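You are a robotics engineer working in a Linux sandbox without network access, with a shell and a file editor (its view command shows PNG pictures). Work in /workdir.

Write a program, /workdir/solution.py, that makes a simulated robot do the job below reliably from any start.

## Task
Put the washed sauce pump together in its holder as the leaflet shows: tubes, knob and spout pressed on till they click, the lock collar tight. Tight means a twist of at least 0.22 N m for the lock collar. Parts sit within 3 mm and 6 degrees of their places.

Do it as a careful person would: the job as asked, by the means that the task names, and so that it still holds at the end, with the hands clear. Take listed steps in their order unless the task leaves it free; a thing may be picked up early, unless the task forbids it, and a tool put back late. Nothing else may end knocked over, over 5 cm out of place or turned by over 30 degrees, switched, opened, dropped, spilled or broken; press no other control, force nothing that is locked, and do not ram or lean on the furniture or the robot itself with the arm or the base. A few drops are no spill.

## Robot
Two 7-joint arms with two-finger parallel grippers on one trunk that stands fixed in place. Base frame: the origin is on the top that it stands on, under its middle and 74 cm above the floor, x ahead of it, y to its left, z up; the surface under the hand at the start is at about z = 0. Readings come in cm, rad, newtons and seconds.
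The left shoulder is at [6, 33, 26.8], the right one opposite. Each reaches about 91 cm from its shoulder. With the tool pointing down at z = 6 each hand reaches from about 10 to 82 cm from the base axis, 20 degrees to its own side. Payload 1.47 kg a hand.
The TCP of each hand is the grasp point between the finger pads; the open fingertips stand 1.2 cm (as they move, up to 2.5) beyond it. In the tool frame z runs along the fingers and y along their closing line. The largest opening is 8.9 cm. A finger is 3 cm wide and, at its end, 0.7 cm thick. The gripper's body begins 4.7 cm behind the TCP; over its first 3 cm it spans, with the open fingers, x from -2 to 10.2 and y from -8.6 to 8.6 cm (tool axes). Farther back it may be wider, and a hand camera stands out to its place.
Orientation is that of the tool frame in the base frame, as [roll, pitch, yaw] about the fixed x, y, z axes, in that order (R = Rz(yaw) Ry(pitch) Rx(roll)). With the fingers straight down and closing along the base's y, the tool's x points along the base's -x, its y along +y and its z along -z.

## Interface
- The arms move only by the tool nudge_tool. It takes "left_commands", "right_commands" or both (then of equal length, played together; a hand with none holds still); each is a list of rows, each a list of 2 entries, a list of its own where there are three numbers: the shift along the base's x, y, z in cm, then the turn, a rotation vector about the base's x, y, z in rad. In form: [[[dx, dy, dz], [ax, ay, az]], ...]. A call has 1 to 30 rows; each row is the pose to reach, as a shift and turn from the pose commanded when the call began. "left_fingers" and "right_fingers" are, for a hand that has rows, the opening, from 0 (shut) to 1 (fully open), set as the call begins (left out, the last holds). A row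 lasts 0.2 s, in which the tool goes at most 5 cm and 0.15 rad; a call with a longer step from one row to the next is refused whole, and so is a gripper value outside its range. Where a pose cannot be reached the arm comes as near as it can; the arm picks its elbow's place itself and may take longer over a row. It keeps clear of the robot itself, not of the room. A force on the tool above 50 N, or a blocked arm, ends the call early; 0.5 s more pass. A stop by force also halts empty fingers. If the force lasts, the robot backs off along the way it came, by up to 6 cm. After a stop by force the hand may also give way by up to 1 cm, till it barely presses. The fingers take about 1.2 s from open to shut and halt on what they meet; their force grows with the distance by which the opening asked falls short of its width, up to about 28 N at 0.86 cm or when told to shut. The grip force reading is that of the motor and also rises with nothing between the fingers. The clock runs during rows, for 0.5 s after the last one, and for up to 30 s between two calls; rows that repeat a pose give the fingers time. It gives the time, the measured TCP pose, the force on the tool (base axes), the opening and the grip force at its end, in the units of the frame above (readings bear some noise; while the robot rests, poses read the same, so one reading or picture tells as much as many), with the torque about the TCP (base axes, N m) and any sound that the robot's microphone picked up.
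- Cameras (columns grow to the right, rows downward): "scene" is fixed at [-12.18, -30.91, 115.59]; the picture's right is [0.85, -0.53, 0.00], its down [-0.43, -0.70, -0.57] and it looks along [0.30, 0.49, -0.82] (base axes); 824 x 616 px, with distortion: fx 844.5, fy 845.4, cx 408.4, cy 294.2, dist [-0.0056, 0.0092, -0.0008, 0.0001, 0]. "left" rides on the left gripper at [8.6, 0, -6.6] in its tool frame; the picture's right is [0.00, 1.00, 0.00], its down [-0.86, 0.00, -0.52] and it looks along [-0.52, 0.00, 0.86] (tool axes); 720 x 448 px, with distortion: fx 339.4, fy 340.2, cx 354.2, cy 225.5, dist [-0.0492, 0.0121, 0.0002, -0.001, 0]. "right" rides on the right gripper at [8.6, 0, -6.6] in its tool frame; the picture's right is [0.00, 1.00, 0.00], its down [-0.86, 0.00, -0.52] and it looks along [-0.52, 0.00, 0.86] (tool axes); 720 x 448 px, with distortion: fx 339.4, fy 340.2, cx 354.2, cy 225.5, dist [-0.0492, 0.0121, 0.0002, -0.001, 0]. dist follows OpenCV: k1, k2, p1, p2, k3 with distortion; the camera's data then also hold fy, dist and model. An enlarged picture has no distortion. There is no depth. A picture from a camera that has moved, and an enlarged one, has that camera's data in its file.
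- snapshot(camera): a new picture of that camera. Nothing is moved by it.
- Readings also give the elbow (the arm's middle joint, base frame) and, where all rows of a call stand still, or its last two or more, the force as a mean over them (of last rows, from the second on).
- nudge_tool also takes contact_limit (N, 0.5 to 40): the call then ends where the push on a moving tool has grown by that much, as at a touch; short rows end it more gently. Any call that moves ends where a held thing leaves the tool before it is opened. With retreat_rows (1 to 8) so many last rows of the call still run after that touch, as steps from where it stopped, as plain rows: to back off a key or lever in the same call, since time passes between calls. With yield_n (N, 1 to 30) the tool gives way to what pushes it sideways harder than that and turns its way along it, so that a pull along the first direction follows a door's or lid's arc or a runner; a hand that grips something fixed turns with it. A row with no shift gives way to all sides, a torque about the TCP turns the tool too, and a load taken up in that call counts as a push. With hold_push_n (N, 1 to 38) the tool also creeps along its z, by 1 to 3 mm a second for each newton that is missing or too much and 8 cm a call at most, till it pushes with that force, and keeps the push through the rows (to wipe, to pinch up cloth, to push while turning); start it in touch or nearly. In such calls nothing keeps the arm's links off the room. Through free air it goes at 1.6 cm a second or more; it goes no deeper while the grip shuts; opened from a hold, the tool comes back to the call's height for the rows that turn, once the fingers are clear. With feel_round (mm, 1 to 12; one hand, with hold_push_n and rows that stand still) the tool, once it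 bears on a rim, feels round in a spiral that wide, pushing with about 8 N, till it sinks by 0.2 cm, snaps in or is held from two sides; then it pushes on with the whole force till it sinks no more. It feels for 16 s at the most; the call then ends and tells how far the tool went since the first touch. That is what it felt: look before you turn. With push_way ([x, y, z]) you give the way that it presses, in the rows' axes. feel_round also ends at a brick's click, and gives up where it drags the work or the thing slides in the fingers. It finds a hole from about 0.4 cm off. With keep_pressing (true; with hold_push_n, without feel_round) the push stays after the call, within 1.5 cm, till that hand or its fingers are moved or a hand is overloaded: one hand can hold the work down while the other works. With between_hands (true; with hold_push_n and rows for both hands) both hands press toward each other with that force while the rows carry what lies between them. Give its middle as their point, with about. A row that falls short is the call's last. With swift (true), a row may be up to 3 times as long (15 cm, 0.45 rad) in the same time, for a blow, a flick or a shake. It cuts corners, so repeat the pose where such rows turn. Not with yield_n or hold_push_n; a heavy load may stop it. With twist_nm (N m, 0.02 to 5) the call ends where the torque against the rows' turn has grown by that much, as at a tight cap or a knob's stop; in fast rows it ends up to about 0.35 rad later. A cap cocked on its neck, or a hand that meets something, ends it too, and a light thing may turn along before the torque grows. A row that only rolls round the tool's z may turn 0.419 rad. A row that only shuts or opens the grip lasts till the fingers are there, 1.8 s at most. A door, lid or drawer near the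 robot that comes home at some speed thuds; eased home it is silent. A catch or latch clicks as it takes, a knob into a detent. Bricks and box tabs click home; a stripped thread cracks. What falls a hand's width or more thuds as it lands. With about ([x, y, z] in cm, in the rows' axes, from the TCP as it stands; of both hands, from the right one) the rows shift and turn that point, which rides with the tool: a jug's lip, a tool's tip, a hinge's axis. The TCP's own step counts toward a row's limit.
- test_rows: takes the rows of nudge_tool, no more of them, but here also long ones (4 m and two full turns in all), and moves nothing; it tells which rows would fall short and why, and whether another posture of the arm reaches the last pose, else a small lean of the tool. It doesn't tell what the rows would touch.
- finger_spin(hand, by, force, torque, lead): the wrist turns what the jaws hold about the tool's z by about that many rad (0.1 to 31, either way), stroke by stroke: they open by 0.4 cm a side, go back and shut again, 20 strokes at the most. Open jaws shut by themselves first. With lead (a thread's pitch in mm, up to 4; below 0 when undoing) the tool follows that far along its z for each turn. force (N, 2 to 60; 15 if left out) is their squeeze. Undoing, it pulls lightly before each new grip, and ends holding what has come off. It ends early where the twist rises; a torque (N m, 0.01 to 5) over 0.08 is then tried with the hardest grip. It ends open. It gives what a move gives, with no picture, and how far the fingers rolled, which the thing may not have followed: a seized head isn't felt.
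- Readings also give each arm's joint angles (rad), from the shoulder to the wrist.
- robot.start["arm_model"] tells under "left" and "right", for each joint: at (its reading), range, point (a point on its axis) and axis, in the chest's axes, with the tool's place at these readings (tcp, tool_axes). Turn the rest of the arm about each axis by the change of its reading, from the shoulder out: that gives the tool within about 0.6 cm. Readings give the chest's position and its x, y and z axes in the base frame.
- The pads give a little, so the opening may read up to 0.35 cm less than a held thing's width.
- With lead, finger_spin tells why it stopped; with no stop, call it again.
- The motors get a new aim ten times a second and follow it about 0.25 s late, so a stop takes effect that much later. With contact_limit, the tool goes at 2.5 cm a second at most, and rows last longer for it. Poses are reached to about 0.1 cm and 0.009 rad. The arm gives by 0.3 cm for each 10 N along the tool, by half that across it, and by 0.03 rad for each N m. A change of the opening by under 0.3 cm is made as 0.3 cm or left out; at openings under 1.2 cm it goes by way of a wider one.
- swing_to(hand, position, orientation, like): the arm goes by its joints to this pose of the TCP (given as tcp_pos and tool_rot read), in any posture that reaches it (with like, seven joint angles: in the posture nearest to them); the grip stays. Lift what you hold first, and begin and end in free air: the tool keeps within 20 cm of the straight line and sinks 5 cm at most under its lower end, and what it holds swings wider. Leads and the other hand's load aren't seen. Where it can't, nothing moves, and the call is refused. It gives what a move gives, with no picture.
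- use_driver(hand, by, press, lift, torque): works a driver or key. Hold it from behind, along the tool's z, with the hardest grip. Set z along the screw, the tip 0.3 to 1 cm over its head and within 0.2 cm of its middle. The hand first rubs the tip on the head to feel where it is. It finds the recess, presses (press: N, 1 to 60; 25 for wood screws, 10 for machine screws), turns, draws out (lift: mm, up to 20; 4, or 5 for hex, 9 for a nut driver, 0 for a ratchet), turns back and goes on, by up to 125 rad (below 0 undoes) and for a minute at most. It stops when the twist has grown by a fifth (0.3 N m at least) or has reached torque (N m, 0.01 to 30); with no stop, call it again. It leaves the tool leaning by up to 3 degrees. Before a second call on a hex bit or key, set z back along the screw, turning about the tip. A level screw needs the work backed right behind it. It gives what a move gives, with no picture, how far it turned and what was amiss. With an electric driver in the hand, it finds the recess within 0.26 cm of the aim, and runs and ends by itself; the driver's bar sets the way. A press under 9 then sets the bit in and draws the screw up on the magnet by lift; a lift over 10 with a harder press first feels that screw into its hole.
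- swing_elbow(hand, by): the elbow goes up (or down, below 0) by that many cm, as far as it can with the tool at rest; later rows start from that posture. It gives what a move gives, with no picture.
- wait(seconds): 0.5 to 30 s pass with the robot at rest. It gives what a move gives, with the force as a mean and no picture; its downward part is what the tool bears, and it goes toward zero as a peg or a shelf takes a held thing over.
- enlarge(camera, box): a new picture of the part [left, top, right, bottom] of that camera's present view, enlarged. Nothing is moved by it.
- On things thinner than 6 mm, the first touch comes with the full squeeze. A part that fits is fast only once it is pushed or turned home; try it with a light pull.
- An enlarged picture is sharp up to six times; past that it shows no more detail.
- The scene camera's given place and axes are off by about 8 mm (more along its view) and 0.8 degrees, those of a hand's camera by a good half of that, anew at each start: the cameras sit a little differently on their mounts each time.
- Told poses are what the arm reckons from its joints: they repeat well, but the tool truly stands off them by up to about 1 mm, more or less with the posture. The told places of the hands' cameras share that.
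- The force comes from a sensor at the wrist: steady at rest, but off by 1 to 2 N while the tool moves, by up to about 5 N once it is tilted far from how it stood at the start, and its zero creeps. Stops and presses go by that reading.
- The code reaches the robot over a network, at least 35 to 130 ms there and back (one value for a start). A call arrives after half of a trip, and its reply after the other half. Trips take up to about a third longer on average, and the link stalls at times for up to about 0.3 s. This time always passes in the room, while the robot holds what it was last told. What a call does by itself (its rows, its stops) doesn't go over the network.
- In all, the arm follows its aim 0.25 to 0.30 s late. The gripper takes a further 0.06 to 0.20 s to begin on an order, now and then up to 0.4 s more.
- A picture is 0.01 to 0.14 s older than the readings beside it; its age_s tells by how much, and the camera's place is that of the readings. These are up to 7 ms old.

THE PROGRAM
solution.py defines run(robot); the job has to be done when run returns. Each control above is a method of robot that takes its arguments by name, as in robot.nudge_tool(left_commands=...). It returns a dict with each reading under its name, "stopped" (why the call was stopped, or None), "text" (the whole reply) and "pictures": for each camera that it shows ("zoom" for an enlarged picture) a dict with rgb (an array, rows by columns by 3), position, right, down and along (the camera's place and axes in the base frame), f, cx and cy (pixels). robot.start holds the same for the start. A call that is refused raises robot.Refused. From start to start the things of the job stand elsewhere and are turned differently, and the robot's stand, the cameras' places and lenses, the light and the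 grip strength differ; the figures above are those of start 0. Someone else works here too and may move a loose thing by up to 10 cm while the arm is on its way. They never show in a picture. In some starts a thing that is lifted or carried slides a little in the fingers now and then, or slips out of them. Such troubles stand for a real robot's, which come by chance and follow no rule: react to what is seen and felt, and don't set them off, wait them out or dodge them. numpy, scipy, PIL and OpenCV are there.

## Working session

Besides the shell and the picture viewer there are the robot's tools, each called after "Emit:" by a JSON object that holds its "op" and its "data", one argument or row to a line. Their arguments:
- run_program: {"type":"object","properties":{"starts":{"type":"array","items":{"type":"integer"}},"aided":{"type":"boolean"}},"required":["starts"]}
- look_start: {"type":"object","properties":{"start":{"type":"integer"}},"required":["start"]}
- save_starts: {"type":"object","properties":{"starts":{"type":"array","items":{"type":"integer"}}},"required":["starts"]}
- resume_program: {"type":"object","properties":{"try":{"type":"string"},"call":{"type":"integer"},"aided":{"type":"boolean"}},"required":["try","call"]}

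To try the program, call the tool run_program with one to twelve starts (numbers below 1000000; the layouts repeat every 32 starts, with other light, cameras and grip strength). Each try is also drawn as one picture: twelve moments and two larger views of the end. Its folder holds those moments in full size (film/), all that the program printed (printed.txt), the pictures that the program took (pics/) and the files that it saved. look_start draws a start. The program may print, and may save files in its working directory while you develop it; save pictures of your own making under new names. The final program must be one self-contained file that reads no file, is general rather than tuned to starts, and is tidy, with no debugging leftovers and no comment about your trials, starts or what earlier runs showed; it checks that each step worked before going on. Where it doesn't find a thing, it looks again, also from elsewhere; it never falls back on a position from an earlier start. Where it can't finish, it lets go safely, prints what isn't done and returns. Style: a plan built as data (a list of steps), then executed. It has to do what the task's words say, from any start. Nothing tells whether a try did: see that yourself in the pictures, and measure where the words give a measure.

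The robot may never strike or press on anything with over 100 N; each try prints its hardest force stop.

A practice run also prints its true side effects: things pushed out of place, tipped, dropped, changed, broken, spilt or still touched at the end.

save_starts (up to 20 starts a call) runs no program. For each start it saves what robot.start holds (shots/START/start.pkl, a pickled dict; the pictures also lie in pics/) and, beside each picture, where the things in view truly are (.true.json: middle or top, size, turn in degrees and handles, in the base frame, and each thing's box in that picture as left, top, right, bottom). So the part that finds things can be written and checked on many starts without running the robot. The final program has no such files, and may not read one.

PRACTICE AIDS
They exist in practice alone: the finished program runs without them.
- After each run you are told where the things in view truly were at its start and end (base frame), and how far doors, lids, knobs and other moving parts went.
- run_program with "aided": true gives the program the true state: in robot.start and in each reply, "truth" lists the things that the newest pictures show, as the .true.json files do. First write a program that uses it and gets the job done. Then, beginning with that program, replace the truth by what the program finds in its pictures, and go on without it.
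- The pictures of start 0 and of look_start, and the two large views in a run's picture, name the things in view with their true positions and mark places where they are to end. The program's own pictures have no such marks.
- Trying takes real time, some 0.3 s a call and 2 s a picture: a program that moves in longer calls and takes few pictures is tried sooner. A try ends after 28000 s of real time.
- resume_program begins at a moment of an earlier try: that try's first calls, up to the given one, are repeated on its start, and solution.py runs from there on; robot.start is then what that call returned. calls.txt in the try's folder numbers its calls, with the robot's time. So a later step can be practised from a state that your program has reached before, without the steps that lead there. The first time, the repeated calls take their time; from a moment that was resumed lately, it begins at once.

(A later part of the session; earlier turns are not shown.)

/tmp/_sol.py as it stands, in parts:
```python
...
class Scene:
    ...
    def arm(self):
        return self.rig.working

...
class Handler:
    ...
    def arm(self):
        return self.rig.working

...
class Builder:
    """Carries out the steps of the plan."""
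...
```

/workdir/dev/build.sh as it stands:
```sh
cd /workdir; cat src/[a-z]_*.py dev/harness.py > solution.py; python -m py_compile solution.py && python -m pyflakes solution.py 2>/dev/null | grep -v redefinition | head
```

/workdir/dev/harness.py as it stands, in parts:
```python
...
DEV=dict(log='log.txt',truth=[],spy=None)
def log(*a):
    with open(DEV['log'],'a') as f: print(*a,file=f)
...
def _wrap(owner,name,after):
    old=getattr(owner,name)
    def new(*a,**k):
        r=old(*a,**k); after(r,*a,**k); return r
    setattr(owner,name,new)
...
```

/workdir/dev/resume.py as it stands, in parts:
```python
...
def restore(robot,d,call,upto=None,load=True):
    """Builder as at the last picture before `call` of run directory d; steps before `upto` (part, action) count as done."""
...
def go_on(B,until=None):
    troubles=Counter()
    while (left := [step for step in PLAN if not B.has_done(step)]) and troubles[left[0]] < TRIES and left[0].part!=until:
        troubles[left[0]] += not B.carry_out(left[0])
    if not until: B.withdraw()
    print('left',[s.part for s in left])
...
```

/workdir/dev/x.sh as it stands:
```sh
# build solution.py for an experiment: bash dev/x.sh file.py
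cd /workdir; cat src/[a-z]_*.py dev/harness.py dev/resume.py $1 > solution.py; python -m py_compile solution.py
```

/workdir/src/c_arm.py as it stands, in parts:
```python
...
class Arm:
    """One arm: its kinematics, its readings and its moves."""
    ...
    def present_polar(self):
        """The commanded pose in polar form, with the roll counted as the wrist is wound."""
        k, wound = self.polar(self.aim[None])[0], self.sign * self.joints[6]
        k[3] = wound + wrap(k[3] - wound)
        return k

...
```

View /workdir/runs/052_start239/film.png

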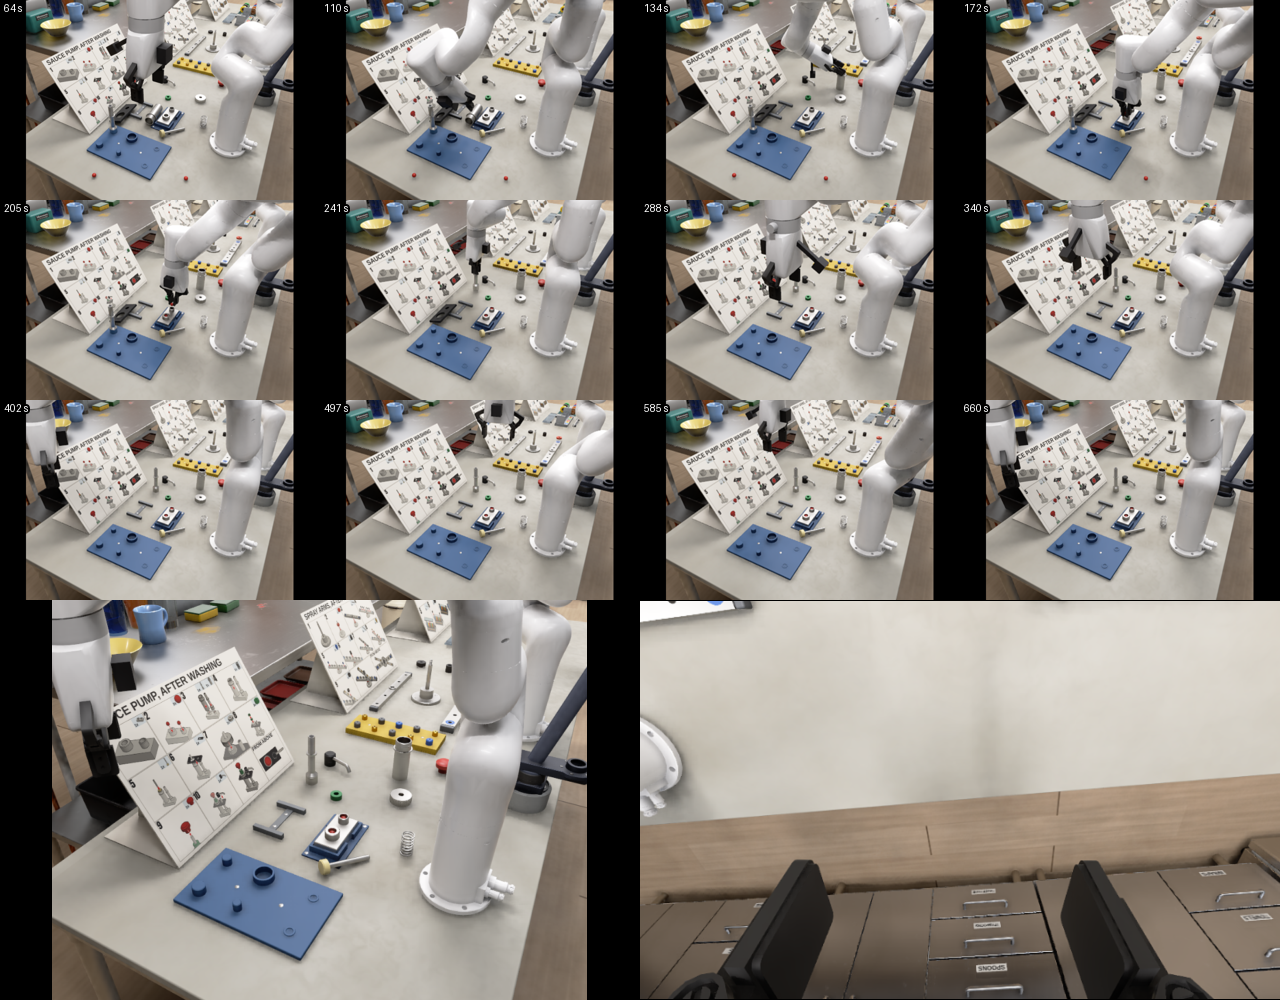

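```bash
cd /workdir; cat > dev/x10.py <<'E'

_co=Builder.carry_out
def _capped(s,step):
    if DEV['spy'].n>200: raise SystemExit
    return _co(s,step)
Builder.carry_out=_capped
_ap=Arm.approaches
def _fav(s,goals,relief):
    c,q=_ap(s,goals,relief); return c-14*(np.abs(q[:,6])>3.0),q
Arm.approaches=_fav
_wrap(Handler,'note_held',lambda r,s,*a:log('  JOINTS take',s.arm.joints,s.arm.present_polar()[3]))
_wrap(Handler,'let_go',lambda r,s,*a:log('  JOINTS put',s.arm.joints,s.arm.present_polar()[3]))
def run(robot):
    B=restore(robot,'048_start239',158,upto=('cover','lay_ready'))
    try: go_on(B,until='spring')
    except SystemExit: pass
E
bash dev/x.sh dev/x10.py
```

```text
(no output)
```

Emit:
{"op": "resume_program", "data": {
  "try": "048_start239",
  "call": 158,
  "aided": true
}}

```text
start 239: the program ran to its end; ended at 368 s after 67 calls; force stops 0; side effects: none; picture: runs/053_start239/film.png
truly, at the start (base frame, cm): valve ball middle [38.4, 65.8, 0.7], turned 77.0 degrees; valve ball middle [13.2, 53.5, 0.7], turned 86.0 degrees; return spring middle [16.7, 28.3, 2.3], turned 108.0 degrees; plunger middle [25.4, 37.1, 1.0], turned 133.0 degrees; pump cover middle [47.2, 37.3, 1.3], turned -88.0 degrees; portion ring middle [36.4, 18.6, 0.6], turned 5.0 degrees; pump barrel middle [35.7, 32.8, 2.0], turned -173.0 degrees; outlet tube middle [44.5, 47.5, 6.8], turned -90.0 degrees; lock collar middle [23.5, 12.9, 0.9], turned 133.0 degrees; red knob middle [18.7, -3.1, 1.5], turned -113.0 degrees; swivel spout middle [41.4, 7.6, 1.6], turned 161.0 degrees; sauce pump leaflet middle [61.4, 31.5, 13.3], turned -90.0 degrees; valve foot middle [30.0, 31.5, 2.3], turned -90.0 degrees; brass rinse nozzle middle [40.0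, -11.5, 1.8], turned -90.0 degrees; grey wash jet middle [35.0, -11.5, 1.8], turned -90.0 degrees; grey wash jet middle [45.0, -11.5, 1.8], turned -90.0 degrees
truly, at the end (base frame, cm): valve ball middle [30.0, 33.5, 3.3], turned -13.0 degrees; valve ball middle [30.0, 28.5, 3.3], turned -79.0 degrees; return spring middle [16.7, 28.3, 2.3], turned 108.0 degrees; plunger middle [33.5, 12.7, 5.0], turned 90.0 degrees; pump cover middle [15.8, 54.8, 0.4], turned 89.0 degrees; portion ring middle [11.4, 10.0, 0.6], turned 80.0 degrees; portion ring middle [36.4, 18.6, 0.6], turned 5.0 degrees; pump barrel middle [27.0, 4.0, 5.0], turned -65.0 degrees; outlet tube middle [44.2, 15.6, 6.0], turned -146.0 degrees; lock collar middle [23.5, 12.9, 0.9], turned 133.0 degrees; red knob middle [18.7, -3.1, 1.5], turned -113.0 degrees; swivel spout middle [41.4, 7.6, 1.6], turned 161.0 degrees; grey wash jet middle [35.0, -11.5, 1.8], turned -90.0 degrees; brass rinse nozzle middle [40.0, -11.5, 1.8], turned -90.0 degrees; brass rinse nozzle middle [30.0, -11.5, 1.8], turned -90.0 degrees; grey wash jet middle [45.0, -11.5, 1.8], turned -90.0 degrees
left ['spring', 'tube', 'collar', 'ring 1', 'ring 2', 'knob', 'spout', 'barrel', 'tube', 'spring', 'plunger', 'cover', 'collar', 'ring 1', 'ring 2', 'knob', 'spout', 'spout']
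```

```bash
cd /workdir; grep "JOINTS\|APPROACH\|!!\|test\|swl\|REFUSED\|reach" runs/053_start239/log.txt | cut -c1-220
```

```text
  APPROACH cover False w 6.3 open 8.3 tilt 2
  JOINTS take [-2.17 -0.37  2.19  2.42  0.61  0.54  2.69] 3.1344967309442886
  JOINTS put [-1.44 -0.07  0.44  2.8  -0.5   0.66 -0.58] -1.2104538419411506
  APPROACH plunger False w 2.9 open 4.7 tilt 39
  JOINTS take [-0.81  0.17  0.26  2.52  0.21  1.1  -2.93] -2.5849652844707633
  JOINTS put [ 0.6   0.69  0.64  1.84 -0.76  1.45  2.91] 2.2146819823277824
49 t343 swl 0  p 34.71 7.44 29.95 r -3.138 -0.002 -1.862 F 0.2 -0.4 -0.1 M 0.06 0.04 -0.01 w 2.79  
  APPROACH plunger False w 1.0 open 2.8 tilt 36
  JOINTS take [ 0.87  0.18 -0.3   2.55  1.3   0.68 -2.44] -1.0874189895627269
  JOINTS put [ 0.93  0.74 -0.18  1.62 -0.1   1.82 -0.22] -0.322076788470275
!! left ['spring', 'tube', 'collar', 'ring 1', 'ring 2', 'knob', 'spout', 'barrel', 'tube', 'spring', 'plunger', 'cover', 'collar', 'ring 1', 'ring 2', 'knob', 'spout', 'spout']
```

```bash
cd /workdir; cat dev/placetest.py | head -30; (timeout 560 python dev/placetest.py 128 144 > /tmp/p1.txt 2>&1 & timeout 560 python dev/placetest.py 144 160 > /tmp/p2.txt 2>&1; wait); cut -c1-200 /tmp/p1.txt /tmp/p2.txt; awk 'length>120' src/*.py
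```

```text
"""placetest.py A B: where the planner sets parts down on the saved layouts"""
__n=__name__; __name__='x'; exec(open('/workdir/dev/plantest.py').read()); __name__=__n
import io,contextlib
for s in range(int(sys.argv[1]),int(sys.argv[2])):
    B=scene_for(s); H=B.handler; gp=H.good_places; out=[]
    def good(part,g):
        for pl in gp(part,g):
            a=local(B.scene.station.T,part.middle); b=local(B.scene.station.T,pl[:3,3]); rel=Relief(B.scene.things(without=part))
            k=B.arm.polar(pose([part.middle,pl[:3,3]],downward(0.)))
            arc=B.arm.from_polar(k[0]+np.linspace(0,1,40)[:,None]*(k[1]-k[0]))[:,:3,3]
            out.append(f'{part.kind} {a[0]:.0f},{a[1]:.0f}>{b[0]:.0f},{b[1]:.0f} h{rel.top(arc,5.0).max():.0f}'); yield pl
    H.good_places=good
    with contextlib.redirect_stdout(io.StringIO()) as o: bad=simulate(B,s)
    print(s,B.scene.station.T[:2,3].round(),'; '.join(out),o.getvalue() if bad else '',flush=True)
128 [30. 32.] barrel -12,27>-17,25 h1; ring -8,-14>8,-21 h3; ring -21,-20>-12,-25 h0 
129 [30. 36.] cover -12,3>12,-26 h4; barrel -3,26>-8,-27 h3; ring -11,-18>11,-12 h3; spout 16,6>0,-23 h3 
130 [25.  7.] spring 8,5>10,-19 h3; cover 17,2>4,-31 h5; barrel -5,25>-10,-12 h4; collar -11,6>7,-24 h10; ring 6,-11>8,-13 h5; knob -2,-12>-4,-18 h10; spout -10,-21>-14,-20 h3 
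131 [30. 32.] cover 10,4>13,-24 h1; barrel 12,28>-13,-31 h13; collar -10,3>0,-31 h5; ring -20,-20>8,-12 h5 
132 [30. 36.] cover 12,-3>-2,-23 h1; barrel -8,31>-17,26 h1; ring -9,1>9,-14 h4; knob -15,4>-15,-30 h2; spout -20,-14>8,-31 h3 
133 [30.  1.] cover 16,5>-15,6 h4; barrel -14,21>-14,-21 h3; spring 7,9>14,9 h3; barrel -14,-21>-12,-5 h2; ring -17,-29>-10,-23 h0 
134 [30. 32.] cover 12,-9>-13,-29 h3; barrel 3,22>4,-24 h3; plunger -13,3>13,-12 h4; ring 6,2>8,-33 h10; spout 10,-20>15,-22 h8 
135 [30.  1.] cover 11,-3>-12,-19 h3; barrel 10,25>-2,-21 h13; barrel 2,-24>1,-24 h0; collar -5,-11>-15,-8 h1 
136 [30. 31.] cover 7,-12>5,-19 h2; barrel 9,24>-16,25 h2; collar -11,-13>-15,-25 h0; ring -10,-0>-9,-20 h2; ring 8,-11>11,-12 h1 
137 [30. 32.] cover 11,-4>-9,-28 h3; barrel -8,4>11,-23 h4; spring -12,20>-15,24 h0; collar -20,-17>16,-32 h3; ring -6,-6>5,-19 h3 
138 [30.  2.] cover 5,10>-17,-18 h4; barrel -8,2>-13,-7 h2; barrel -13,-2>-14,5 h0; spring -6,19>-14,-8 h8 
139 [30.  1.] cover -2,27>-4,-20 h4; barrel -13,24>-15,-10 h3; spout 21,-28>8,-12 h7 
140 [30.  1.] cover -17,7>-15,8 h0; barrel 19,28>-9,-21 h13; plunger -14,18>-12,-2 h1; plunger -14,-7>-17,-15 h3; ring 8,-34>7,-17 h3; spout 1,-20>1,-18 h1 
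141 [30.  1.] spring 4,-8>-2,-17 h4; cover 23,32>-15,-15 h15; barrel -16,11>-16,11 h0; ring -6,9>-12,3 h2 
142 [30. 31.] barrel 3,11>-12,-33 h4; plunger -6,5>-2,-33 h4; plunger 3,-33>3,-32 h0; ring -11,-14>-14,-22 h1; knob -14,12>-16,24 h0 
143 [30. 32.] barrel 6,1>-0,-28 h4; cover 17,6>-15,25 h13; plunger -5,6>13,-10 h4; plunger 12,-15>12,-17 h3; spring -13,-3>-10,-26 h2 
144 [30.  2.] cover -1,12>-3,-18 h4; barrel 2,32>-12,8 h2; barrel -14,3>-14,6 h0; ring -17,-7>-15,-19 h3; spout 10,0>15,-10 h2 
145 [30.  2.] plunger -6,-3>-10,-17 h4; barrel 2,11>7,-15 h4; cover -16,5>-14,6 h0; ring -2,-12>-2,-18 h2; knob 10,2>-11,-10 h4; spout -20,-5>-18,-20 h12 
146 [30.  2.] cover 8,5>-5,-20 h4; barrel 4,25>-16,-16 h4; spring -6,26>7,-17 h3; ring -5,-11>-9,-11 h2; knob -18,-8>-13,-8 h12 
147 [30.  2.] cover 13,-0>3,-22 h3; barrel 1,34>-17,5 h5; plunger 24,26>6,33 h2; ring -14,12>9,-11 h10 
148 [30.  2.] plunger 7,-9>-5,-17 h3; cover 9,-17>-15,-14 h10; barrel 9,33>-15,13 h2; ring 10,-19>12,-13 h0; ring 4,-16>4,-17 h0 
149 [25.  6.] cover 14,5>-9,-14 h4; barrel 16,33>14,-10 h13; spring 1,20>7,-23 h11; ring -13,-2>0,-27 h12 
150 [25.  6.] barrel 7,32>-15,-21 h13; spring -10,15>9,-20 h4; collar -20,13>1,-25 h12; ring 8,-0>11,9 h2; knob -13,1>-12,5 h2; spout -16,-9>-5,-24 h12 
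151 [30. 31.] barrel 5,7>12,-24 h4; cover -8,20>-16,28 h1; collar -11,9>-11,-23 h10; ring -13,-7>-14,-32 h2; ring -1,10>13,-12 h4; spout 1,-28>-1,-26 h0 
152 [30.  1.] barrel 12,2>-8,-15 h10; spring -6,33>-13,1 h2; spout -13,-8>-16,-10 h0 
153 [30.  2.] plunger 10,9>-17,-9 h4; barrel 7,9>-16,-17 h4; spout -13,3>-15,4 h1 
154 [30.  1.] cover 12,6>-13,-14 h4; barrel -15,11>14,-11 h4; barrel 14,-16>9,-12 h0; ring -7,6>-14,5 h2; spout 4,-17>1,-18 h10 
155 [30. 32.] barrel -15,14>-17,25 h0; ring -23,-20>-13,-25 h0; knob -12,-15>10,-24 h1 
156 [30.  2.] barrel -13,19>-17,-8 h1; spring -8,33>1,-21 h10 
157 [30. 31.] cover 5,-16>11,-25 h1; barrel -13,25>-16,24 h1; knob -20,-19>-15,-25 h0; spout 3,9>10,-13 h4 
158 [30.  1.] barrel -6,24>-4,-19 h5; ring 8,2>-11,-2 h4 
159 [30.  1.] plunger 10,6>-4,-19 h3; cover 12,-1>-17,-18 h10; barrel -1,22>-15,11 h3; ring -19,-0>-14,0 h12; knob -7,7>-8,-13 h4; spout 1,-12>10,-10 h1 
```

```bash
cd /workdir; bash dev/build.sh; cp -r src dev/src_054
```

```text
(no output)
```

Emit:
{"op": "run_program", "data": {
  "starts": [247,248,249,250,251,252,253,254,255,256,257,258],
  "aided": true
}}

```text
start 247: the program ran to its end; ended at 1440 s after 968 calls; force stops 0; side effects: none; picture: runs/054_start247/film.png
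truly, at the start (base frame, cm): valve ball middle [10.9, 50.9, 0.7], turned 155.0 degrees; valve ball middle [38.6, 33.7, 0.7], turned -30.0 degrees; return spring middle [29.1, 64.8, 2.3], turned -77.0 degrees; plunger middle [26.3, 19.2, 5.0], turned 93.0 degrees; pump cover middle [22.0, 51.1, 1.1], turned -91.0 degrees; portion ring middle [28.6, 41.2, 0.6], turned 171.0 degrees; portion ring middle [16.6, 24.6, 0.6], turned 141.0 degrees; pump barrel middle [34.5, 39.0, 2.0], turned -111.0 degrees; outlet tube middle [44.5, 47.5, 6.8], turned -90.0 degrees; lock collar middle [19.0, 40.4, 0.9], turned 6.0 degrees; red knob middle [34.8, 14.4, 1.5], turned 141.0 degrees; swivel spout middle [31.2, 3.2, 1.6], turned 138.0 degrees; sauce pump leaflet middle [59.4, 18.2, 13.3], turned -87.0 degrees; grey wash jet middle [45.0, -11.5, 1.8], turned -90.0 degrees; brass rinse nozzle middle [40.0, -11.5, 1.8], turned -90.0 degrees; grey wash jet middle [35.0, -11.5, 1.8], turned -90.0 degrees
truly, at the end (base frame, cm): plunger middle [30.1, 33.4, 13.6], turned 124.0 degrees; pump cover middle [30.1, 31.4, 10.9], turned -92.0 degrees; portion ring middle [30.1, 33.4, 14.8], turned -88.0 degrees; portion ring middle [30.1, 33.4, 13.6], turned -150.0 degrees; pump barrel middle [30.1, 33.5, 7.6], turned -159.0 degrees; outlet tube middle [30.1, 28.5, 8.6], turned 90.0 degrees; lock collar middle [30.1, 33.5, 12.2], turned -48.0 degrees; red knob middle [30.1, 33.4, 18.9], turned 141.0 degrees; swivel spout middle [30.1, 25.7, 14.8], turned -90.0 degrees; valve foot middle [30.1, 31.5, 2.3], turned -90.0 degrees; sauce pump leaflet middle [59.4, 18.2, 13.3], turned -87.0 degrees
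press on (barrel): the barrel left the fingers
screw on (collar): tight at a twist of 0.38 N m
slide on (ring 1): the ring left the fingers
slide on (ring 2): the ring left the fingers
the pump is put together

start 248: the program ran to its end; ended at 841 s after 543 calls; force stops 0; side effects: none; picture: runs/054_start248/film.png
truly, at the start (base frame, cm): valve ball middle [43.7, 34.9, 0.7], turned -91.0 degrees; valve ball middle [38.8, 19.9, 1.5], turned 12.0 degrees; return spring middle [24.2, 34.1, 2.3], turned 11.0 degrees; plunger middle [34.5, -10.2, 5.0], turned 71.0 degrees; pump cover middle [14.6, 10.1, 0.4], turned 63.0 degrees; portion ring middle [44.3, 9.7, 0.6], turned 166.0 degrees; portion ring middle [46.0, -16.8, 0.6], turned 7.0 degrees; pump barrel middle [42.2, 3.2, 2.8], turned -80.0 degrees; outlet tube middle [44.5, 17.5, 6.8], turned -90.0 degrees; lock collar middle [33.1, -17.1, 0.9], turned 86.0 degrees; red knob middle [38.8, -27.2, 1.5], turned -17.0 degrees; swivel spout middle [17.0, -6.5, 1.6], turned 54.0 degrees; sauce pump leaflet middle [59.6, 1.0, 13.3], turned -89.0 degrees; valve foot middle [30.0, 1.5, 2.3], turned -90.0 degrees; grey wash jet middle [45.0, -41.5, 1.8], turned -90.0 degrees; brass rinse nozzle middle [40.0, -41.5, 1.8], turned -90.0 degrees
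truly, at the end (base frame, cm): plunger middle [30.1, 3.5, 13.6], turned -19.0 degrees; pump cover middle [30.0, 1.5, 10.9], turned -92.0 degrees; portion ring middle [30.1, 3.5, 14.8], turned -13.0 degrees; portion ring middle [30.1, 3.5, 13.6], turned 67.0 degrees; pump barrel middle [30.0, 3.5, 7.6], turned -173.0 degrees; outlet tube middle [30.0, -1.5, 8.6], turned -105.0 degrees; lock collar middle [30.1, 3.5, 12.2], turned 80.0 degrees; red knob middle [30.1, 3.5, 18.9], turned 163.0 degrees; swivel spout middle [29.9, -4.3, 14.8], turned -91.0 degrees; valve foot middle [30.0, 1.5, 2.3], turned -91.0 degrees; sauce pump leaflet middle [59.6, 1.0, 13.3], turned -89.0 degrees; wide wash arm middle [23.5, -70.5, 1.2], turned -90.0 degrees
screw on (collar): tight at a twist of 0.37 N m
the pump is put together

start 249: the program ran to its end; ended at 1016 s after 660 calls; force stops 0; side effects: none; picture: runs/054_start249/film.png
truly, at the start (base frame, cm): valve ball middle [52.9, 28.3, 0.7], turned 35.0 degrees; valve ball middle [29.8, 25.4, 1.5], turned 9.0 degrees; return spring middle [43.0, 2.8, 2.6], turned -124.0 degrees; plunger middle [39.6, 10.4, 4.3], turned 60.0 degrees; pump cover middle [33.8, -14.1, 0.4], turned 13.0 degrees; portion ring middle [16.9, -1.7, 0.6], turned -132.0 degrees; portion ring middle [44.6, -10.9, 0.6], turned -6.0 degrees; pump barrel middle [37.5, 10.0, 2.0], turned 74.0 degrees; outlet tube middle [44.5, 17.5, 6.8], turned -90.0 degrees; lock collar middle [20.7, -20.3, 0.9], turned -130.0 degrees; red knob middle [20.1, -10.9, 1.5], turned 130.0 degrees; swivel spout middle [16.6, 4.5, 1.6], turned -174.0 degrees; sauce pump leaflet middle [61.2, 1.4, 13.3], turned -91.0 degrees; valve foot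 middle [30.0, 1.5, 2.3], turned -90.0 degrees; grey wash jet middle [45.0, -41.5, 1.8], turned -90.0 degrees; brass rinse nozzle middle [40.0, -41.5, 1.8], turned -90.0 degrees
truly, at the end (base frame, cm): plunger middle [30.0, 3.4, 13.6], turned -162.0 degrees; pump cover middle [30.0, 1.4, 10.9], turned -92.0 degrees; portion ring middle [30.0, 3.4, 13.6], turned -162.0 degrees; portion ring middle [30.0, 3.4, 14.8], turned -20.0 degrees; pump barrel middle [30.0, 3.5, 7.6], turned -78.0 degrees; outlet tube middle [30.0, -1.5, 8.6], turned 104.0 degrees; lock collar middle [30.1, 3.5, 12.2], turned -136.0 degrees; red knob middle [30.0, 3.4, 18.9], turned 130.0 degrees; swivel spout middle [30.0, -4.3, 14.8], turned -90.0 degrees; valve foot middle [30.0, 1.5, 2.3], turned -91.0 degrees; sauce pump leaflet middle [61.2, 1.4, 13.3], turned -91.0 degrees; wide wash arm middle [23.5, -70.5, 1.2], turned -90.0 degrees
bridge (cover): the fingers did not shut on the cover
screw on (collar): tight at a twist of 0.34 N m
the pump is put together

start 250: the program ran to its end; ended at 1249 s after 881 calls; force stops 0; side effects: none; picture: runs/054_start250/film.png
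truly, at the start (base frame, cm): valve ball middle [29.9, 18.3, 1.5], turned -77.0 degrees; valve ball middle [39.9, 22.4, 1.5], turned -44.0 degrees; return spring middle [33.9, 22.8, 3.1], turned 101.0 degrees; plunger middle [12.9, -3.0, 5.0], turned -61.0 degrees; pump cover middle [41.7, 7.8, 1.3], turned -169.0 degrees; portion ring middle [22.6, 7.9, 0.6], turned -57.0 degrees; portion ring middle [24.8, -18.2, 0.6], turned -82.0 degrees; pump barrel middle [15.4, 12.2, 2.1], turned -155.0 degrees; outlet tube middle [44.5, 17.5, 6.8], turned -90.0 degrees; lock collar middle [23.8, -29.1, 0.9], turned -77.0 degrees; red knob middle [35.1, -24.5, 1.5], turned -17.0 degrees; swivel spout middle [34.5, -15.2, 1.6], turned -70.0 degrees; grey wash jet middle [45.0, -41.5, 1.8], turned -90.0 degrees; brass rinse nozzle middle [45.0, -46.5, 1.8], turned -90.0 degrees; brass rinse nozzle middle [40.0, -41.5, 1.8], turned -90.0 degrees; grey wash jet middle [40.0, -46.5, 1.8], turned -90.0 degrees
truly, at the end (base frame, cm): plunger middle [30.1, 3.4, 13.6], turned -108.0 degrees; pump cover middle [30.0, 1.4, 10.9], turned -92.0 degrees; portion ring middle [30.0, 3.4, 13.6], turned 69.0 degrees; portion ring middle [30.0, 3.5, 14.8], turned -75.0 degrees; pump barrel middle [30.0, 3.5, 7.6], turned -90.0 degrees; outlet tube middle [30.0, -1.5, 8.6], turned -126.0 degrees; lock collar middle [30.0, 3.5, 12.2], turned -84.0 degrees; red knob middle [30.1, 3.4, 18.9], turned 164.0 degrees; swivel spout middle [30.0, -4.3, 14.8], turned -89.0 degrees; valve foot middle [30.0, 1.5, 2.3], turned -91.0 degrees; sauce pump leaflet middle [61.4, 1.5, 13.3], turned -90.0 degrees; wide wash arm middle [23.5, -70.5, 1.2], turned -90.0 degrees
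lay ready (barrel): the barrel left the fingers
press on (tube): the tube left the fingers
press on (tube): the tube is not where it was
screw on (collar): tight at a twist of 0.39 N m
slide on (ring 2): the ring left the fingers
the pump is put together

start 251: the program ran to its end; ended at 918 s after 609 calls; force stops 0; side effects: none; picture: runs/054_start251/film.png
truly, at the start (base frame, cm): valve ball middle [26.6, 49.7, 1.5], turned -173.0 degrees; valve ball middle [37.9, 50.5, 1.5], turned -45.0 degrees; return spring middle [27.4, 64.8, 2.3], turned 33.0 degrees; plunger middle [30.8, 51.3, 5.8], turned -107.0 degrees; pump cover middle [29.1, 15.3, 0.4], turned -66.0 degrees; portion ring middle [27.7, 4.4, 0.6], turned -23.0 degrees; pump barrel middle [15.0, 45.8, 2.1], turned -135.0 degrees; outlet tube middle [44.5, 47.5, 6.8], turned -90.0 degrees; lock collar middle [43.7, 14.9, 0.9], turned -164.0 degrees; red knob middle [18.3, 16.4, 1.5], turned 104.0 degrees; swivel spout middle [34.2, -0.6, 1.6], turned -179.0 degrees; brass rinse nozzle middle [40.0, -11.5, 1.8], turned -90.0 degrees; grey wash jet middle [35.0, -11.5, 1.8], turned -90.0 degrees; grey wash jet middle [45.0, -11.5, 1.8], turned -90.0 degrees; brass rinse nozzle middle [30.0, -11.5, 1.8], turned -90.0 degrees; blue drive jet middle [25.0, -11.5, 1.8], turned -90.0 degrees
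truly, at the end (base frame, cm): plunger middle [30.1, 33.5, 13.6], turned 73.0 degrees; pump cover middle [30.0, 31.6, 10.9], turned -92.0 degrees; portion ring middle [30.1, 33.6, 13.6], turned 160.0 degrees; portion ring middle [30.1, 33.5, 14.8], turned -112.0 degrees; pump barrel middle [30.1, 33.5, 7.6], turned 96.0 degrees; outlet tube middle [30.0, 28.5, 8.6], turned 104.0 degrees; lock collar middle [30.1, 33.5, 12.2], turned -125.0 degrees; red knob middle [30.1, 33.5, 18.9], turned 34.0 degrees; swivel spout middle [30.0, 25.7, 14.8], turned -90.0 degrees; valve foot middle [30.0, 31.5, 2.3], turned -91.0 degrees; sauce pump leaflet middle [59.7, 32.7, 13.3], turned -92.0 degrees
screw on (collar): tight at a twist of 0.41 N m
press on (knob): the fingers did not shut on the knob
the pump is put together

start 252: the program ran to its end; ended at 1010 s after 709 calls; force stops 1, the hardest at 50 N; side effects: none; picture: runs/054_start252/film.png
truly, at the start (base frame, cm): valve ball middle [37.8, 2.8, 0.7], turned -73.0 degrees; valve ball middle [36.4, 18.2, 1.5], turned 89.0 degrees; return spring middle [22.1, 34.1, 2.3], turned -28.0 degrees; plunger middle [31.2, -10.2, 5.0], turned 176.0 degrees; pump cover middle [15.9, 6.0, 0.4], turned -43.0 degrees; portion ring middle [19.3, -12.0, 0.6], turned 18.0 degrees; portion ring middle [48.0, 10.1, 0.6], turned 159.0 degrees; pump barrel middle [17.4, 20.5, 2.1], turned 96.0 degrees; outlet tube middle [44.5, 17.5, 6.8], turned -90.0 degrees; lock collar middle [47.4, -19.1, 0.9], turned 7.0 degrees; red knob middle [33.7, -32.6, 1.5], turned -129.0 degrees; swivel spout middle [40.7, -11.1, 1.6], turned -180.0 degrees; sauce pump leaflet middle [61.4, 1.5, 13.3], turned -90.0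 degrees; valve foot middle [30.0, 1.5, 2.3], turned -90.0 degrees; grey wash jet middle [35.0, -41.5, 1.8], turned -90.0 degrees; brass rinse nozzle middle [40.0, -41.5, 1.8], turned -90.0 degrees
truly, at the end (base frame, cm): plunger middle [30.1, 3.5, 13.6], turned 41.0 degrees; pump cover middle [30.0, 1.5, 10.9], turned -92.0 degrees; portion ring middle [30.1, 3.5, 13.6], turned -72.0 degrees; portion ring middle [30.1, 3.5, 14.8], turned -110.0 degrees; pump barrel middle [30.0, 3.5, 7.6], turned 134.0 degrees; outlet tube middle [30.0, -1.5, 8.6], turned 89.0 degrees; lock collar middle [30.0, 3.5, 12.2], turned 47.0 degrees; red knob middle [30.1, 3.5, 18.9], turned -128.0 degrees; swivel spout middle [30.0, -4.3, 14.8], turned -90.0 degrees; valve foot middle [30.0, 1.5, 2.3], turned -91.0 degrees; sauce pump leaflet middle [61.4, 1.5, 13.3], turned -90.0 degrees; wide wash arm middle [23.5, -70.5, 1.2], turned -90.0 degrees
lay ready (spring): the spring is not where it was
screw on (collar): tight at a twist of 0.38 N m
the pump is put together

start 253: the program ran to its end; ended at 883 s after 579 calls; force stops 0; side effects: none; picture: runs/054_start253/film.png
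truly, at the start (base frame, cm): valve ball middle [18.9, 40.3, 0.7], turned 34.0 degrees; valve ball middle [39.1, 52.5, 1.5], turned -60.0 degrees; return spring middle [47.5, 39.2, 2.3], turned 26.0 degrees; plunger middle [33.8, 51.0, 5.8], turned -72.0 degrees; pump cover middle [34.6, 15.5, 1.6], turned 128.0 degrees; portion ring middle [34.0, 14.5, 0.6], turned -77.0 degrees; portion ring middle [25.7, 6.6, 0.6], turned 6.0 degrees; pump barrel middle [17.4, 56.1, 2.0], turned -121.0 degrees; outlet tube middle [44.5, 47.5, 6.8], turned -90.0 degrees; lock collar middle [46.7, 30.8, 0.9], turned -96.0 degrees; red knob middle [10.0, 12.2, 1.5], turned 151.0 degrees; swivel spout middle [33.0, 40.3, 1.6], turned 4.0 degrees; brass rinse nozzle middle [40.0, -11.5, 1.8], turned -90.0 degrees; grey wash jet middle [35.0, -11.5, 1.8], turned -90.0 degrees; grey wash jet middle [45.0, -11.5, 1.8], turned -90.0 degrees; brass rinse nozzle middle [30.0, -11.5, 1.8], turned -90.0 degrees
truly, at the end (base frame, cm): plunger middle [30.1, 33.5, 13.6], turned 107.0 degrees; pump cover middle [30.0, 31.6, 10.9], turned -92.0 degrees; portion ring middle [30.1, 33.5, 14.8], turned 14.0 degrees; portion ring middle [30.1, 33.5, 13.6], turned 111.0 degrees; pump barrel middle [30.0, 33.5, 7.6], turned 154.0 degrees; outlet tube middle [30.0, 28.5, 8.6], turned -166.0 degrees; lock collar middle [30.1, 33.5, 12.2], turned -58.0 degrees; swivel spout middle [30.0, 25.7, 14.8], turned -89.0 degrees; valve foot middle [30.0, 31.5, 2.3], turned -91.0 degrees; sauce pump leaflet middle [61.6, 33.4, 13.3], turned -90.0 degrees
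screw on (collar): tight at a twist of 0.39 N m
the pump is put together

start 254: the program ran to its end; ended at 880 s after 614 calls; force stops 0; side effects: none; picture: runs/054_start254/film.png
truly, at the start (base frame, cm): valve ball middle [31.5, 20.4, 1.5], turned 144.0 degrees; valve ball middle [28.4, 16.7, 1.5], turned 80.0 degrees; return spring middle [30.9, 28.1, 3.1], turned -98.0 degrees; plunger middle [24.1, 14.7, 5.8], turned -100.0 degrees; pump cover middle [16.2, 7.1, 0.4], turned 14.0 degrees; portion ring middle [38.2, 3.1, 0.6], turned 52.0 degrees; portion ring middle [13.7, -21.2, 0.6], turned -173.0 degrees; pump barrel middle [24.2, 25.8, 2.8], turned 69.0 degrees; outlet tube middle [44.5, 17.5, 6.8], turned -90.0 degrees; lock collar middle [18.0, -9.6, 0.9], turned 95.0 degrees; red knob middle [39.0, -22.8, 1.5], turned -139.0 degrees; swivel spout middle [41.0, -9.1, 1.6], turned -142.0 degrees; sauce pump leaflet middle [60.3, 1.7, 13.3], turned -90.0 degrees; valve foot middle [30.0, 1.5, 2.3], turned -90.0 degrees; grey wash jet middle [45.0, -41.5, 1.8], turned -90.0 degrees; brass rinse nozzle middle [40.0, -41.5, 1.8], turned -90.0 degrees
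truly, at the end (base frame, cm): plunger middle [30.1, 3.5, 13.6], turned -26.0 degrees; pump cover middle [30.0, 1.5, 10.9], turned -91.0 degrees; portion ring middle [30.1, 3.5, 13.6], turned 14.0 degrees; portion ring middle [30.1, 3.5, 14.8], turned 85.0 degrees; pump barrel middle [30.1, 3.5, 7.6], turned -178.0 degrees; outlet tube middle [30.0, -1.5, 8.6], turned -46.0 degrees; lock collar middle [30.1, 3.5, 12.2], turned 89.0 degrees; red knob middle [30.1, 3.5, 18.9], turned 131.0 degrees; swivel spout middle [30.0, -4.3, 14.8], turned -90.0 degrees; valve foot middle [30.0, 1.5, 2.3], turned -91.0 degrees; sauce pump leaflet middle [60.3, 1.7, 13.3], turned -90.0 degrees; wide wash arm middle [23.5, -70.5, 1.2], turned -90.0 degrees
screw on (collar): tight at a twist of 0.47 N m
slide on (ring 2): the fingers did not shut on the ring
the pump is put together

start 255: the program ran to its end; ended at 919 s after 612 calls; force stops 1, the hardest at 50 N; side effects: none; picture: runs/054_start255/film.png
truly, at the start (base frame, cm): valve ball middle [38.5, 9.4, 0.7], turned -4.0 degrees; valve ball middle [49.6, -4.4, 0.7], turned 1.0 degrees; return spring middle [41.6, 26.0, 3.1], turned -127.0 degrees; plunger middle [40.3, 7.2, 2.4], turned -157.0 degrees; pump cover middle [42.1, 0.8, 1.6], turned -85.0 degrees; portion ring middle [11.4, 1.2, 0.6], turned 91.0 degrees; portion ring middle [41.2, -14.8, 0.6], turned 101.0 degrees; pump barrel middle [29.4, 23.1, 2.9], turned -114.0 degrees; outlet tube middle [44.5, 17.5, 6.8], turned -90.0 degrees; lock collar middle [14.8, -6.5, 0.9], turned -162.0 degrees; red knob middle [22.6, 8.3, 1.5], turned -147.0 degrees; swivel spout middle [31.5, -10.9, 1.6], turned -28.0 degrees; sauce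 pump leaflet middle [61.4, 1.5, 13.3], turned -90.0 degrees; valve foot middle [30.0, 1.5, 2.3], turned -90.0 degrees; grey wash jet middle [45.0, -41.5, 1.8], turned -90.0 degrees; brass rinse nozzle middle [40.0, -41.5, 1.8], turned -90.0 degrees
truly, at the end (base frame, cm): plunger middle [30.1, 3.5, 13.6], turned -34.0 degrees; pump cover middle [30.0, 1.6, 10.9], turned -92.0 degrees; portion ring middle [30.1, 3.5, 14.8], turned -55.0 degrees; portion ring middle [30.1, 3.5, 13.6], turned 162.0 degrees; pump barrel middle [30.1, 3.5, 7.6], turned -165.0 degrees; outlet tube middle [30.0, -1.5, 8.6], turned 179.0 degrees; lock collar middle [30.1, 3.5, 12.2], turned 175.0 degrees; red knob middle [30.1, 3.5, 18.9], turned 148.0 degrees; swivel spout middle [29.9, -4.3, 14.8], turned -91.0 degrees; valve foot middle [30.0, 1.5, 2.3], turned -91.0 degrees; sauce pump leaflet middle [61.4, 1.5, 13.3], turned -90.0 degrees; wide wash arm middle [23.5, -70.5, 1.2], turned -90.0 degrees
screw on (collar): tight at a twist of 0.36 N m
the pump is put together

start 256: the program ran to its end; ended at 1053 s after 737 calls; force stops 1, the hardest at 50 N; side effects: none; picture: runs/054_start256/film.png
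truly, at the start (base frame, cm): valve ball middle [22.4, 33.7, 0.7], turned 94.0 degrees; valve ball middle [42.6, 39.8, 0.7], turned 24.0 degrees; return spring middle [45.6, 34.1, 2.3], turned 35.0 degrees; plunger middle [33.8, 58.1, 5.8], turned 161.0 degrees; pump cover middle [28.1, 3.6, 0.4], turned -93.0 degrees; portion ring middle [9.1, 11.2, 0.6], turned 72.0 degrees; portion ring middle [22.5, 17.2, 0.6], turned -104.0 degrees; pump barrel middle [18.1, 58.8, 2.1], turned 114.0 degrees; outlet tube middle [44.5, 47.5, 6.8], turned -90.0 degrees; lock collar middle [43.2, 18.9, 0.9], turned -96.0 degrees; red knob middle [28.8, 15.5, 1.5], turned -171.0 degrees; swivel spout middle [45.6, 3.6, 1.6], turned 8.0 degrees; sauce pump leaflet middle [61.4, 31.5, 13.3], turned -90.0 degrees; grey wash jet middle [45.0, -11.5, 1.8], turned -90.0 degrees; brass rinse nozzle middle [40.0, -11.5, 1.8], turned -90.0 degrees; valve foot middle [30.0, 31.5, 2.3], turned -90.0 degrees
truly, at the end (base frame, cm): plunger middle [30.1, 33.4, 13.6], turned -17.0 degrees; pump cover middle [30.0, 31.4, 10.9], turned -91.0 degrees; portion ring middle [30.1, 33.4, 14.8], turned 128.0 degrees; portion ring middle [30.1, 33.4, 13.6], turned 151.0 degrees; pump barrel middle [30.0, 33.5, 7.6], turned 49.0 degrees; outlet tube middle [30.0, 28.5, 8.6], turned 44.0 degrees; lock collar middle [30.0, 33.5, 12.2], turned 124.0 degrees; red knob middle [30.1, 33.4, 18.9], turned 55.0 degrees; swivel spout middle [30.0, 25.7, 14.8], turned -89.0 degrees; valve foot middle [30.0, 31.5, 2.3], turned -91.0 degrees; sauce pump leaflet middle [61.4, 31.5, 13.3], turned -90.0 degrees
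screw on (collar): the collar left the fingers
screw on (collar): tight at a twist of 0.35 N m
slide on (ring 2): the fingers did not shut on the ring
the pump is put together

start 257: the program ran to its end; ended at 905 s after 561 calls; force stops 0; side effects: none; picture: runs/054_start257/film.png
truly, at the start (base frame, cm): valve ball middle [26.5, 51.8, 1.7], turned -127.0 degrees; valve ball middle [43.0, 57.6, 1.5], turned -3.0 degrees; return spring middle [10.7, 60.1, 2.3], turned 20.0 degrees; plunger middle [16.2, 57.9, 5.0], turned -7.0 degrees; pump cover middle [17.8, 39.8, 0.4], turned -178.0 degrees; portion ring middle [25.1, 19.2, 0.6], turned 45.0 degrees; portion ring middle [19.3, 18.3, 0.6], turned -164.0 degrees; pump barrel middle [27.0, 62.1, 2.8], turned 116.0 degrees; outlet tube middle [44.5, 52.5, 6.8], turned -90.0 degrees; lock collar middle [32.8, 4.0, 0.9], turned 71.0 degrees; red knob middle [32.6, 22.9, 1.5], turned 160.0 degrees; swivel spout middle [46.1, 42.6, 1.6], turned 127.0 degrees; brass rinse nozzle middle [40.0, -6.5, 1.8], turned -90.0 degrees; grey wash jet middle [35.0, -6.5, 1.8], turned -90.0 degrees; grey wash jet middle [45.0, -6.5, 1.8], turned -90.0 degrees; brass rinse nozzle middle [30.0, -6.5, 1.8], turned -90.0 degrees
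truly, at the end (base frame, cm): plunger middle [30.1, 38.5, 13.6], turned 158.0 degrees; pump cover middle [30.0, 36.5, 10.9], turned -92.0 degrees; portion ring middle [30.1, 38.5, 14.8], turned -44.0 degrees; portion ring middle [30.1, 38.5, 13.6], turned -176.0 degrees; pump barrel middle [30.1, 38.5, 7.6], turned -142.0 degrees; outlet tube middle [30.0, 33.5, 8.6], turned 149.0 degrees; lock collar middle [30.1, 38.5, 12.2], turned -116.0 degrees; red knob middle [30.1, 38.5, 18.9], turned 10.0 degrees; swivel spout middle [30.0, 30.7, 14.8], turned -90.0 degrees; valve foot middle [30.0, 36.5, 2.3], turned -91.0 degrees; sauce pump leaflet middle [61.4, 36.5, 13.3], turned -90.0 degrees
screw on (collar): tight at a twist of 0.36 N m
the pump is put together

start 258: the program ran to its end; ended at 1004 s after 636 calls; force stops 0; side effects: none; picture: runs/054_start258/film.png
truly, at the start (base frame, cm): valve ball middle [40.6, 40.1, 0.7], turned -103.0 degrees; valve ball middle [33.4, 36.7, 0.7], turned 96.0 degrees; return spring middle [33.3, 11.1, 2.3], turned 109.0 degrees; plunger middle [26.7, -14.3, 5.0], turned -43.0 degrees; pump cover middle [41.9, 8.1, 1.4], turned 90.0 degrees; portion ring middle [30.6, -4.3, 0.6], turned 156.0 degrees; portion ring middle [40.7, -4.1, 0.6], turned 95.0 degrees; pump barrel middle [20.4, 31.8, 2.8], turned 92.0 degrees; outlet tube middle [39.5, 22.5, 6.8], turned -90.0 degrees; lock collar middle [14.4, 12.8, 0.9], turned 95.0 degrees; red knob middle [22.9, -5.1, 1.5], turned 126.0 degrees; swivel spout middle [14.7, -14.6, 1.6], turned -26.0 degrees; sauce pump leaflet middle [56.4, 6.5, 13.3], turned -90.0 degrees; valve foot middle [25.0, 6.5, 2.3], turned -90.0 degrees
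truly, at the end (base frame, cm): plunger middle [25.0, 8.5, 13.6], turned -44.0 degrees; pump cover middle [24.9, 6.5, 10.9], turned -91.0 degrees; portion ring middle [25.0, 8.5, 13.6], turned -102.0 degrees; portion ring middle [25.0, 8.5, 14.8], turned -55.0 degrees; pump barrel middle [25.0, 8.6, 7.6], turned -77.0 degrees; outlet tube middle [24.9, 3.5, 8.6], turned 90.0 degrees; lock collar middle [25.0, 8.6, 12.2], turned 35.0 degrees; red knob middle [25.0, 8.5, 18.9], turned -49.0 degrees; swivel spout middle [25.0, 0.8, 14.8], turned -90.0 degrees; valve foot middle [25.0, 6.5, 2.3], turned -90.0 degrees; sauce pump leaflet middle [56.4, 6.5, 13.3], turned -90.0 degrees; wide wash arm middle [18.5, -65.5, 1.2], turned -90.0 degrees
screw on (collar): tight at a twist of 0.44 N m
the pump is put together
```

```bash
cd /workdir && ls src dev | head -100 && diff -r src dev/src_054 && echo same && cat src/[a-z]_*.py > solution.py && python -m py_compile solution.py && wc solution.py && awk 'length>120' solution.py | wc -l && grep -n -i -E "truth|harness|open\(|pickle|imwrite|trial|start [0-9]" solution.py | head -20; cp solution.py dev/final_055.py
```

```text
dev:
__pycache__
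align.py
armfit.py
b1.py
ba0.pkl
ba0.py
base0.py
build.sh
caltest.py
carry.py
chk.py
collect.py
data.py
dims.py
drops.py
drops2.py
e1.py
e2.py
e3.py
e4.py
e5.py
edit.py
ends.py
fin.py
final_046.py
findall.sh
findtest.py
found
harness.py
lib.py
m0.png
m1.png
m2.png
meas.py
meas2.py
mech.py
montage.py
mountchk.py
mountchk2.py
places.py
placetest.py
plantest.py
proto.py
rec.py
res1.py
resume.py
rim.py
scores.py
slides.py
slidtest.py
slips.py
spoutyaw.py
src_020
src_030
src_031_pre
src_039
src_044
src_046
src_048
src_054
sttest.py
sum.py
surv.py
synth.py
t1.py
td1.py
tilts.py
topdown.py
truthscene.py
tw.py
v1.py
v2.py
vis.py
why.py
x.sh
x1.py
x10.py
x2.py
x3.py
x4.py
x5.py
x6.py
x7.py
x8.py
x9.py

src:
a_geometry.py
b_shapes.py
c_arm.py
d_vision.py
e_scene.py
f_handling.py
g_building.py
h_plan.py
same
  2476  15715 127544 solution.py
0
```

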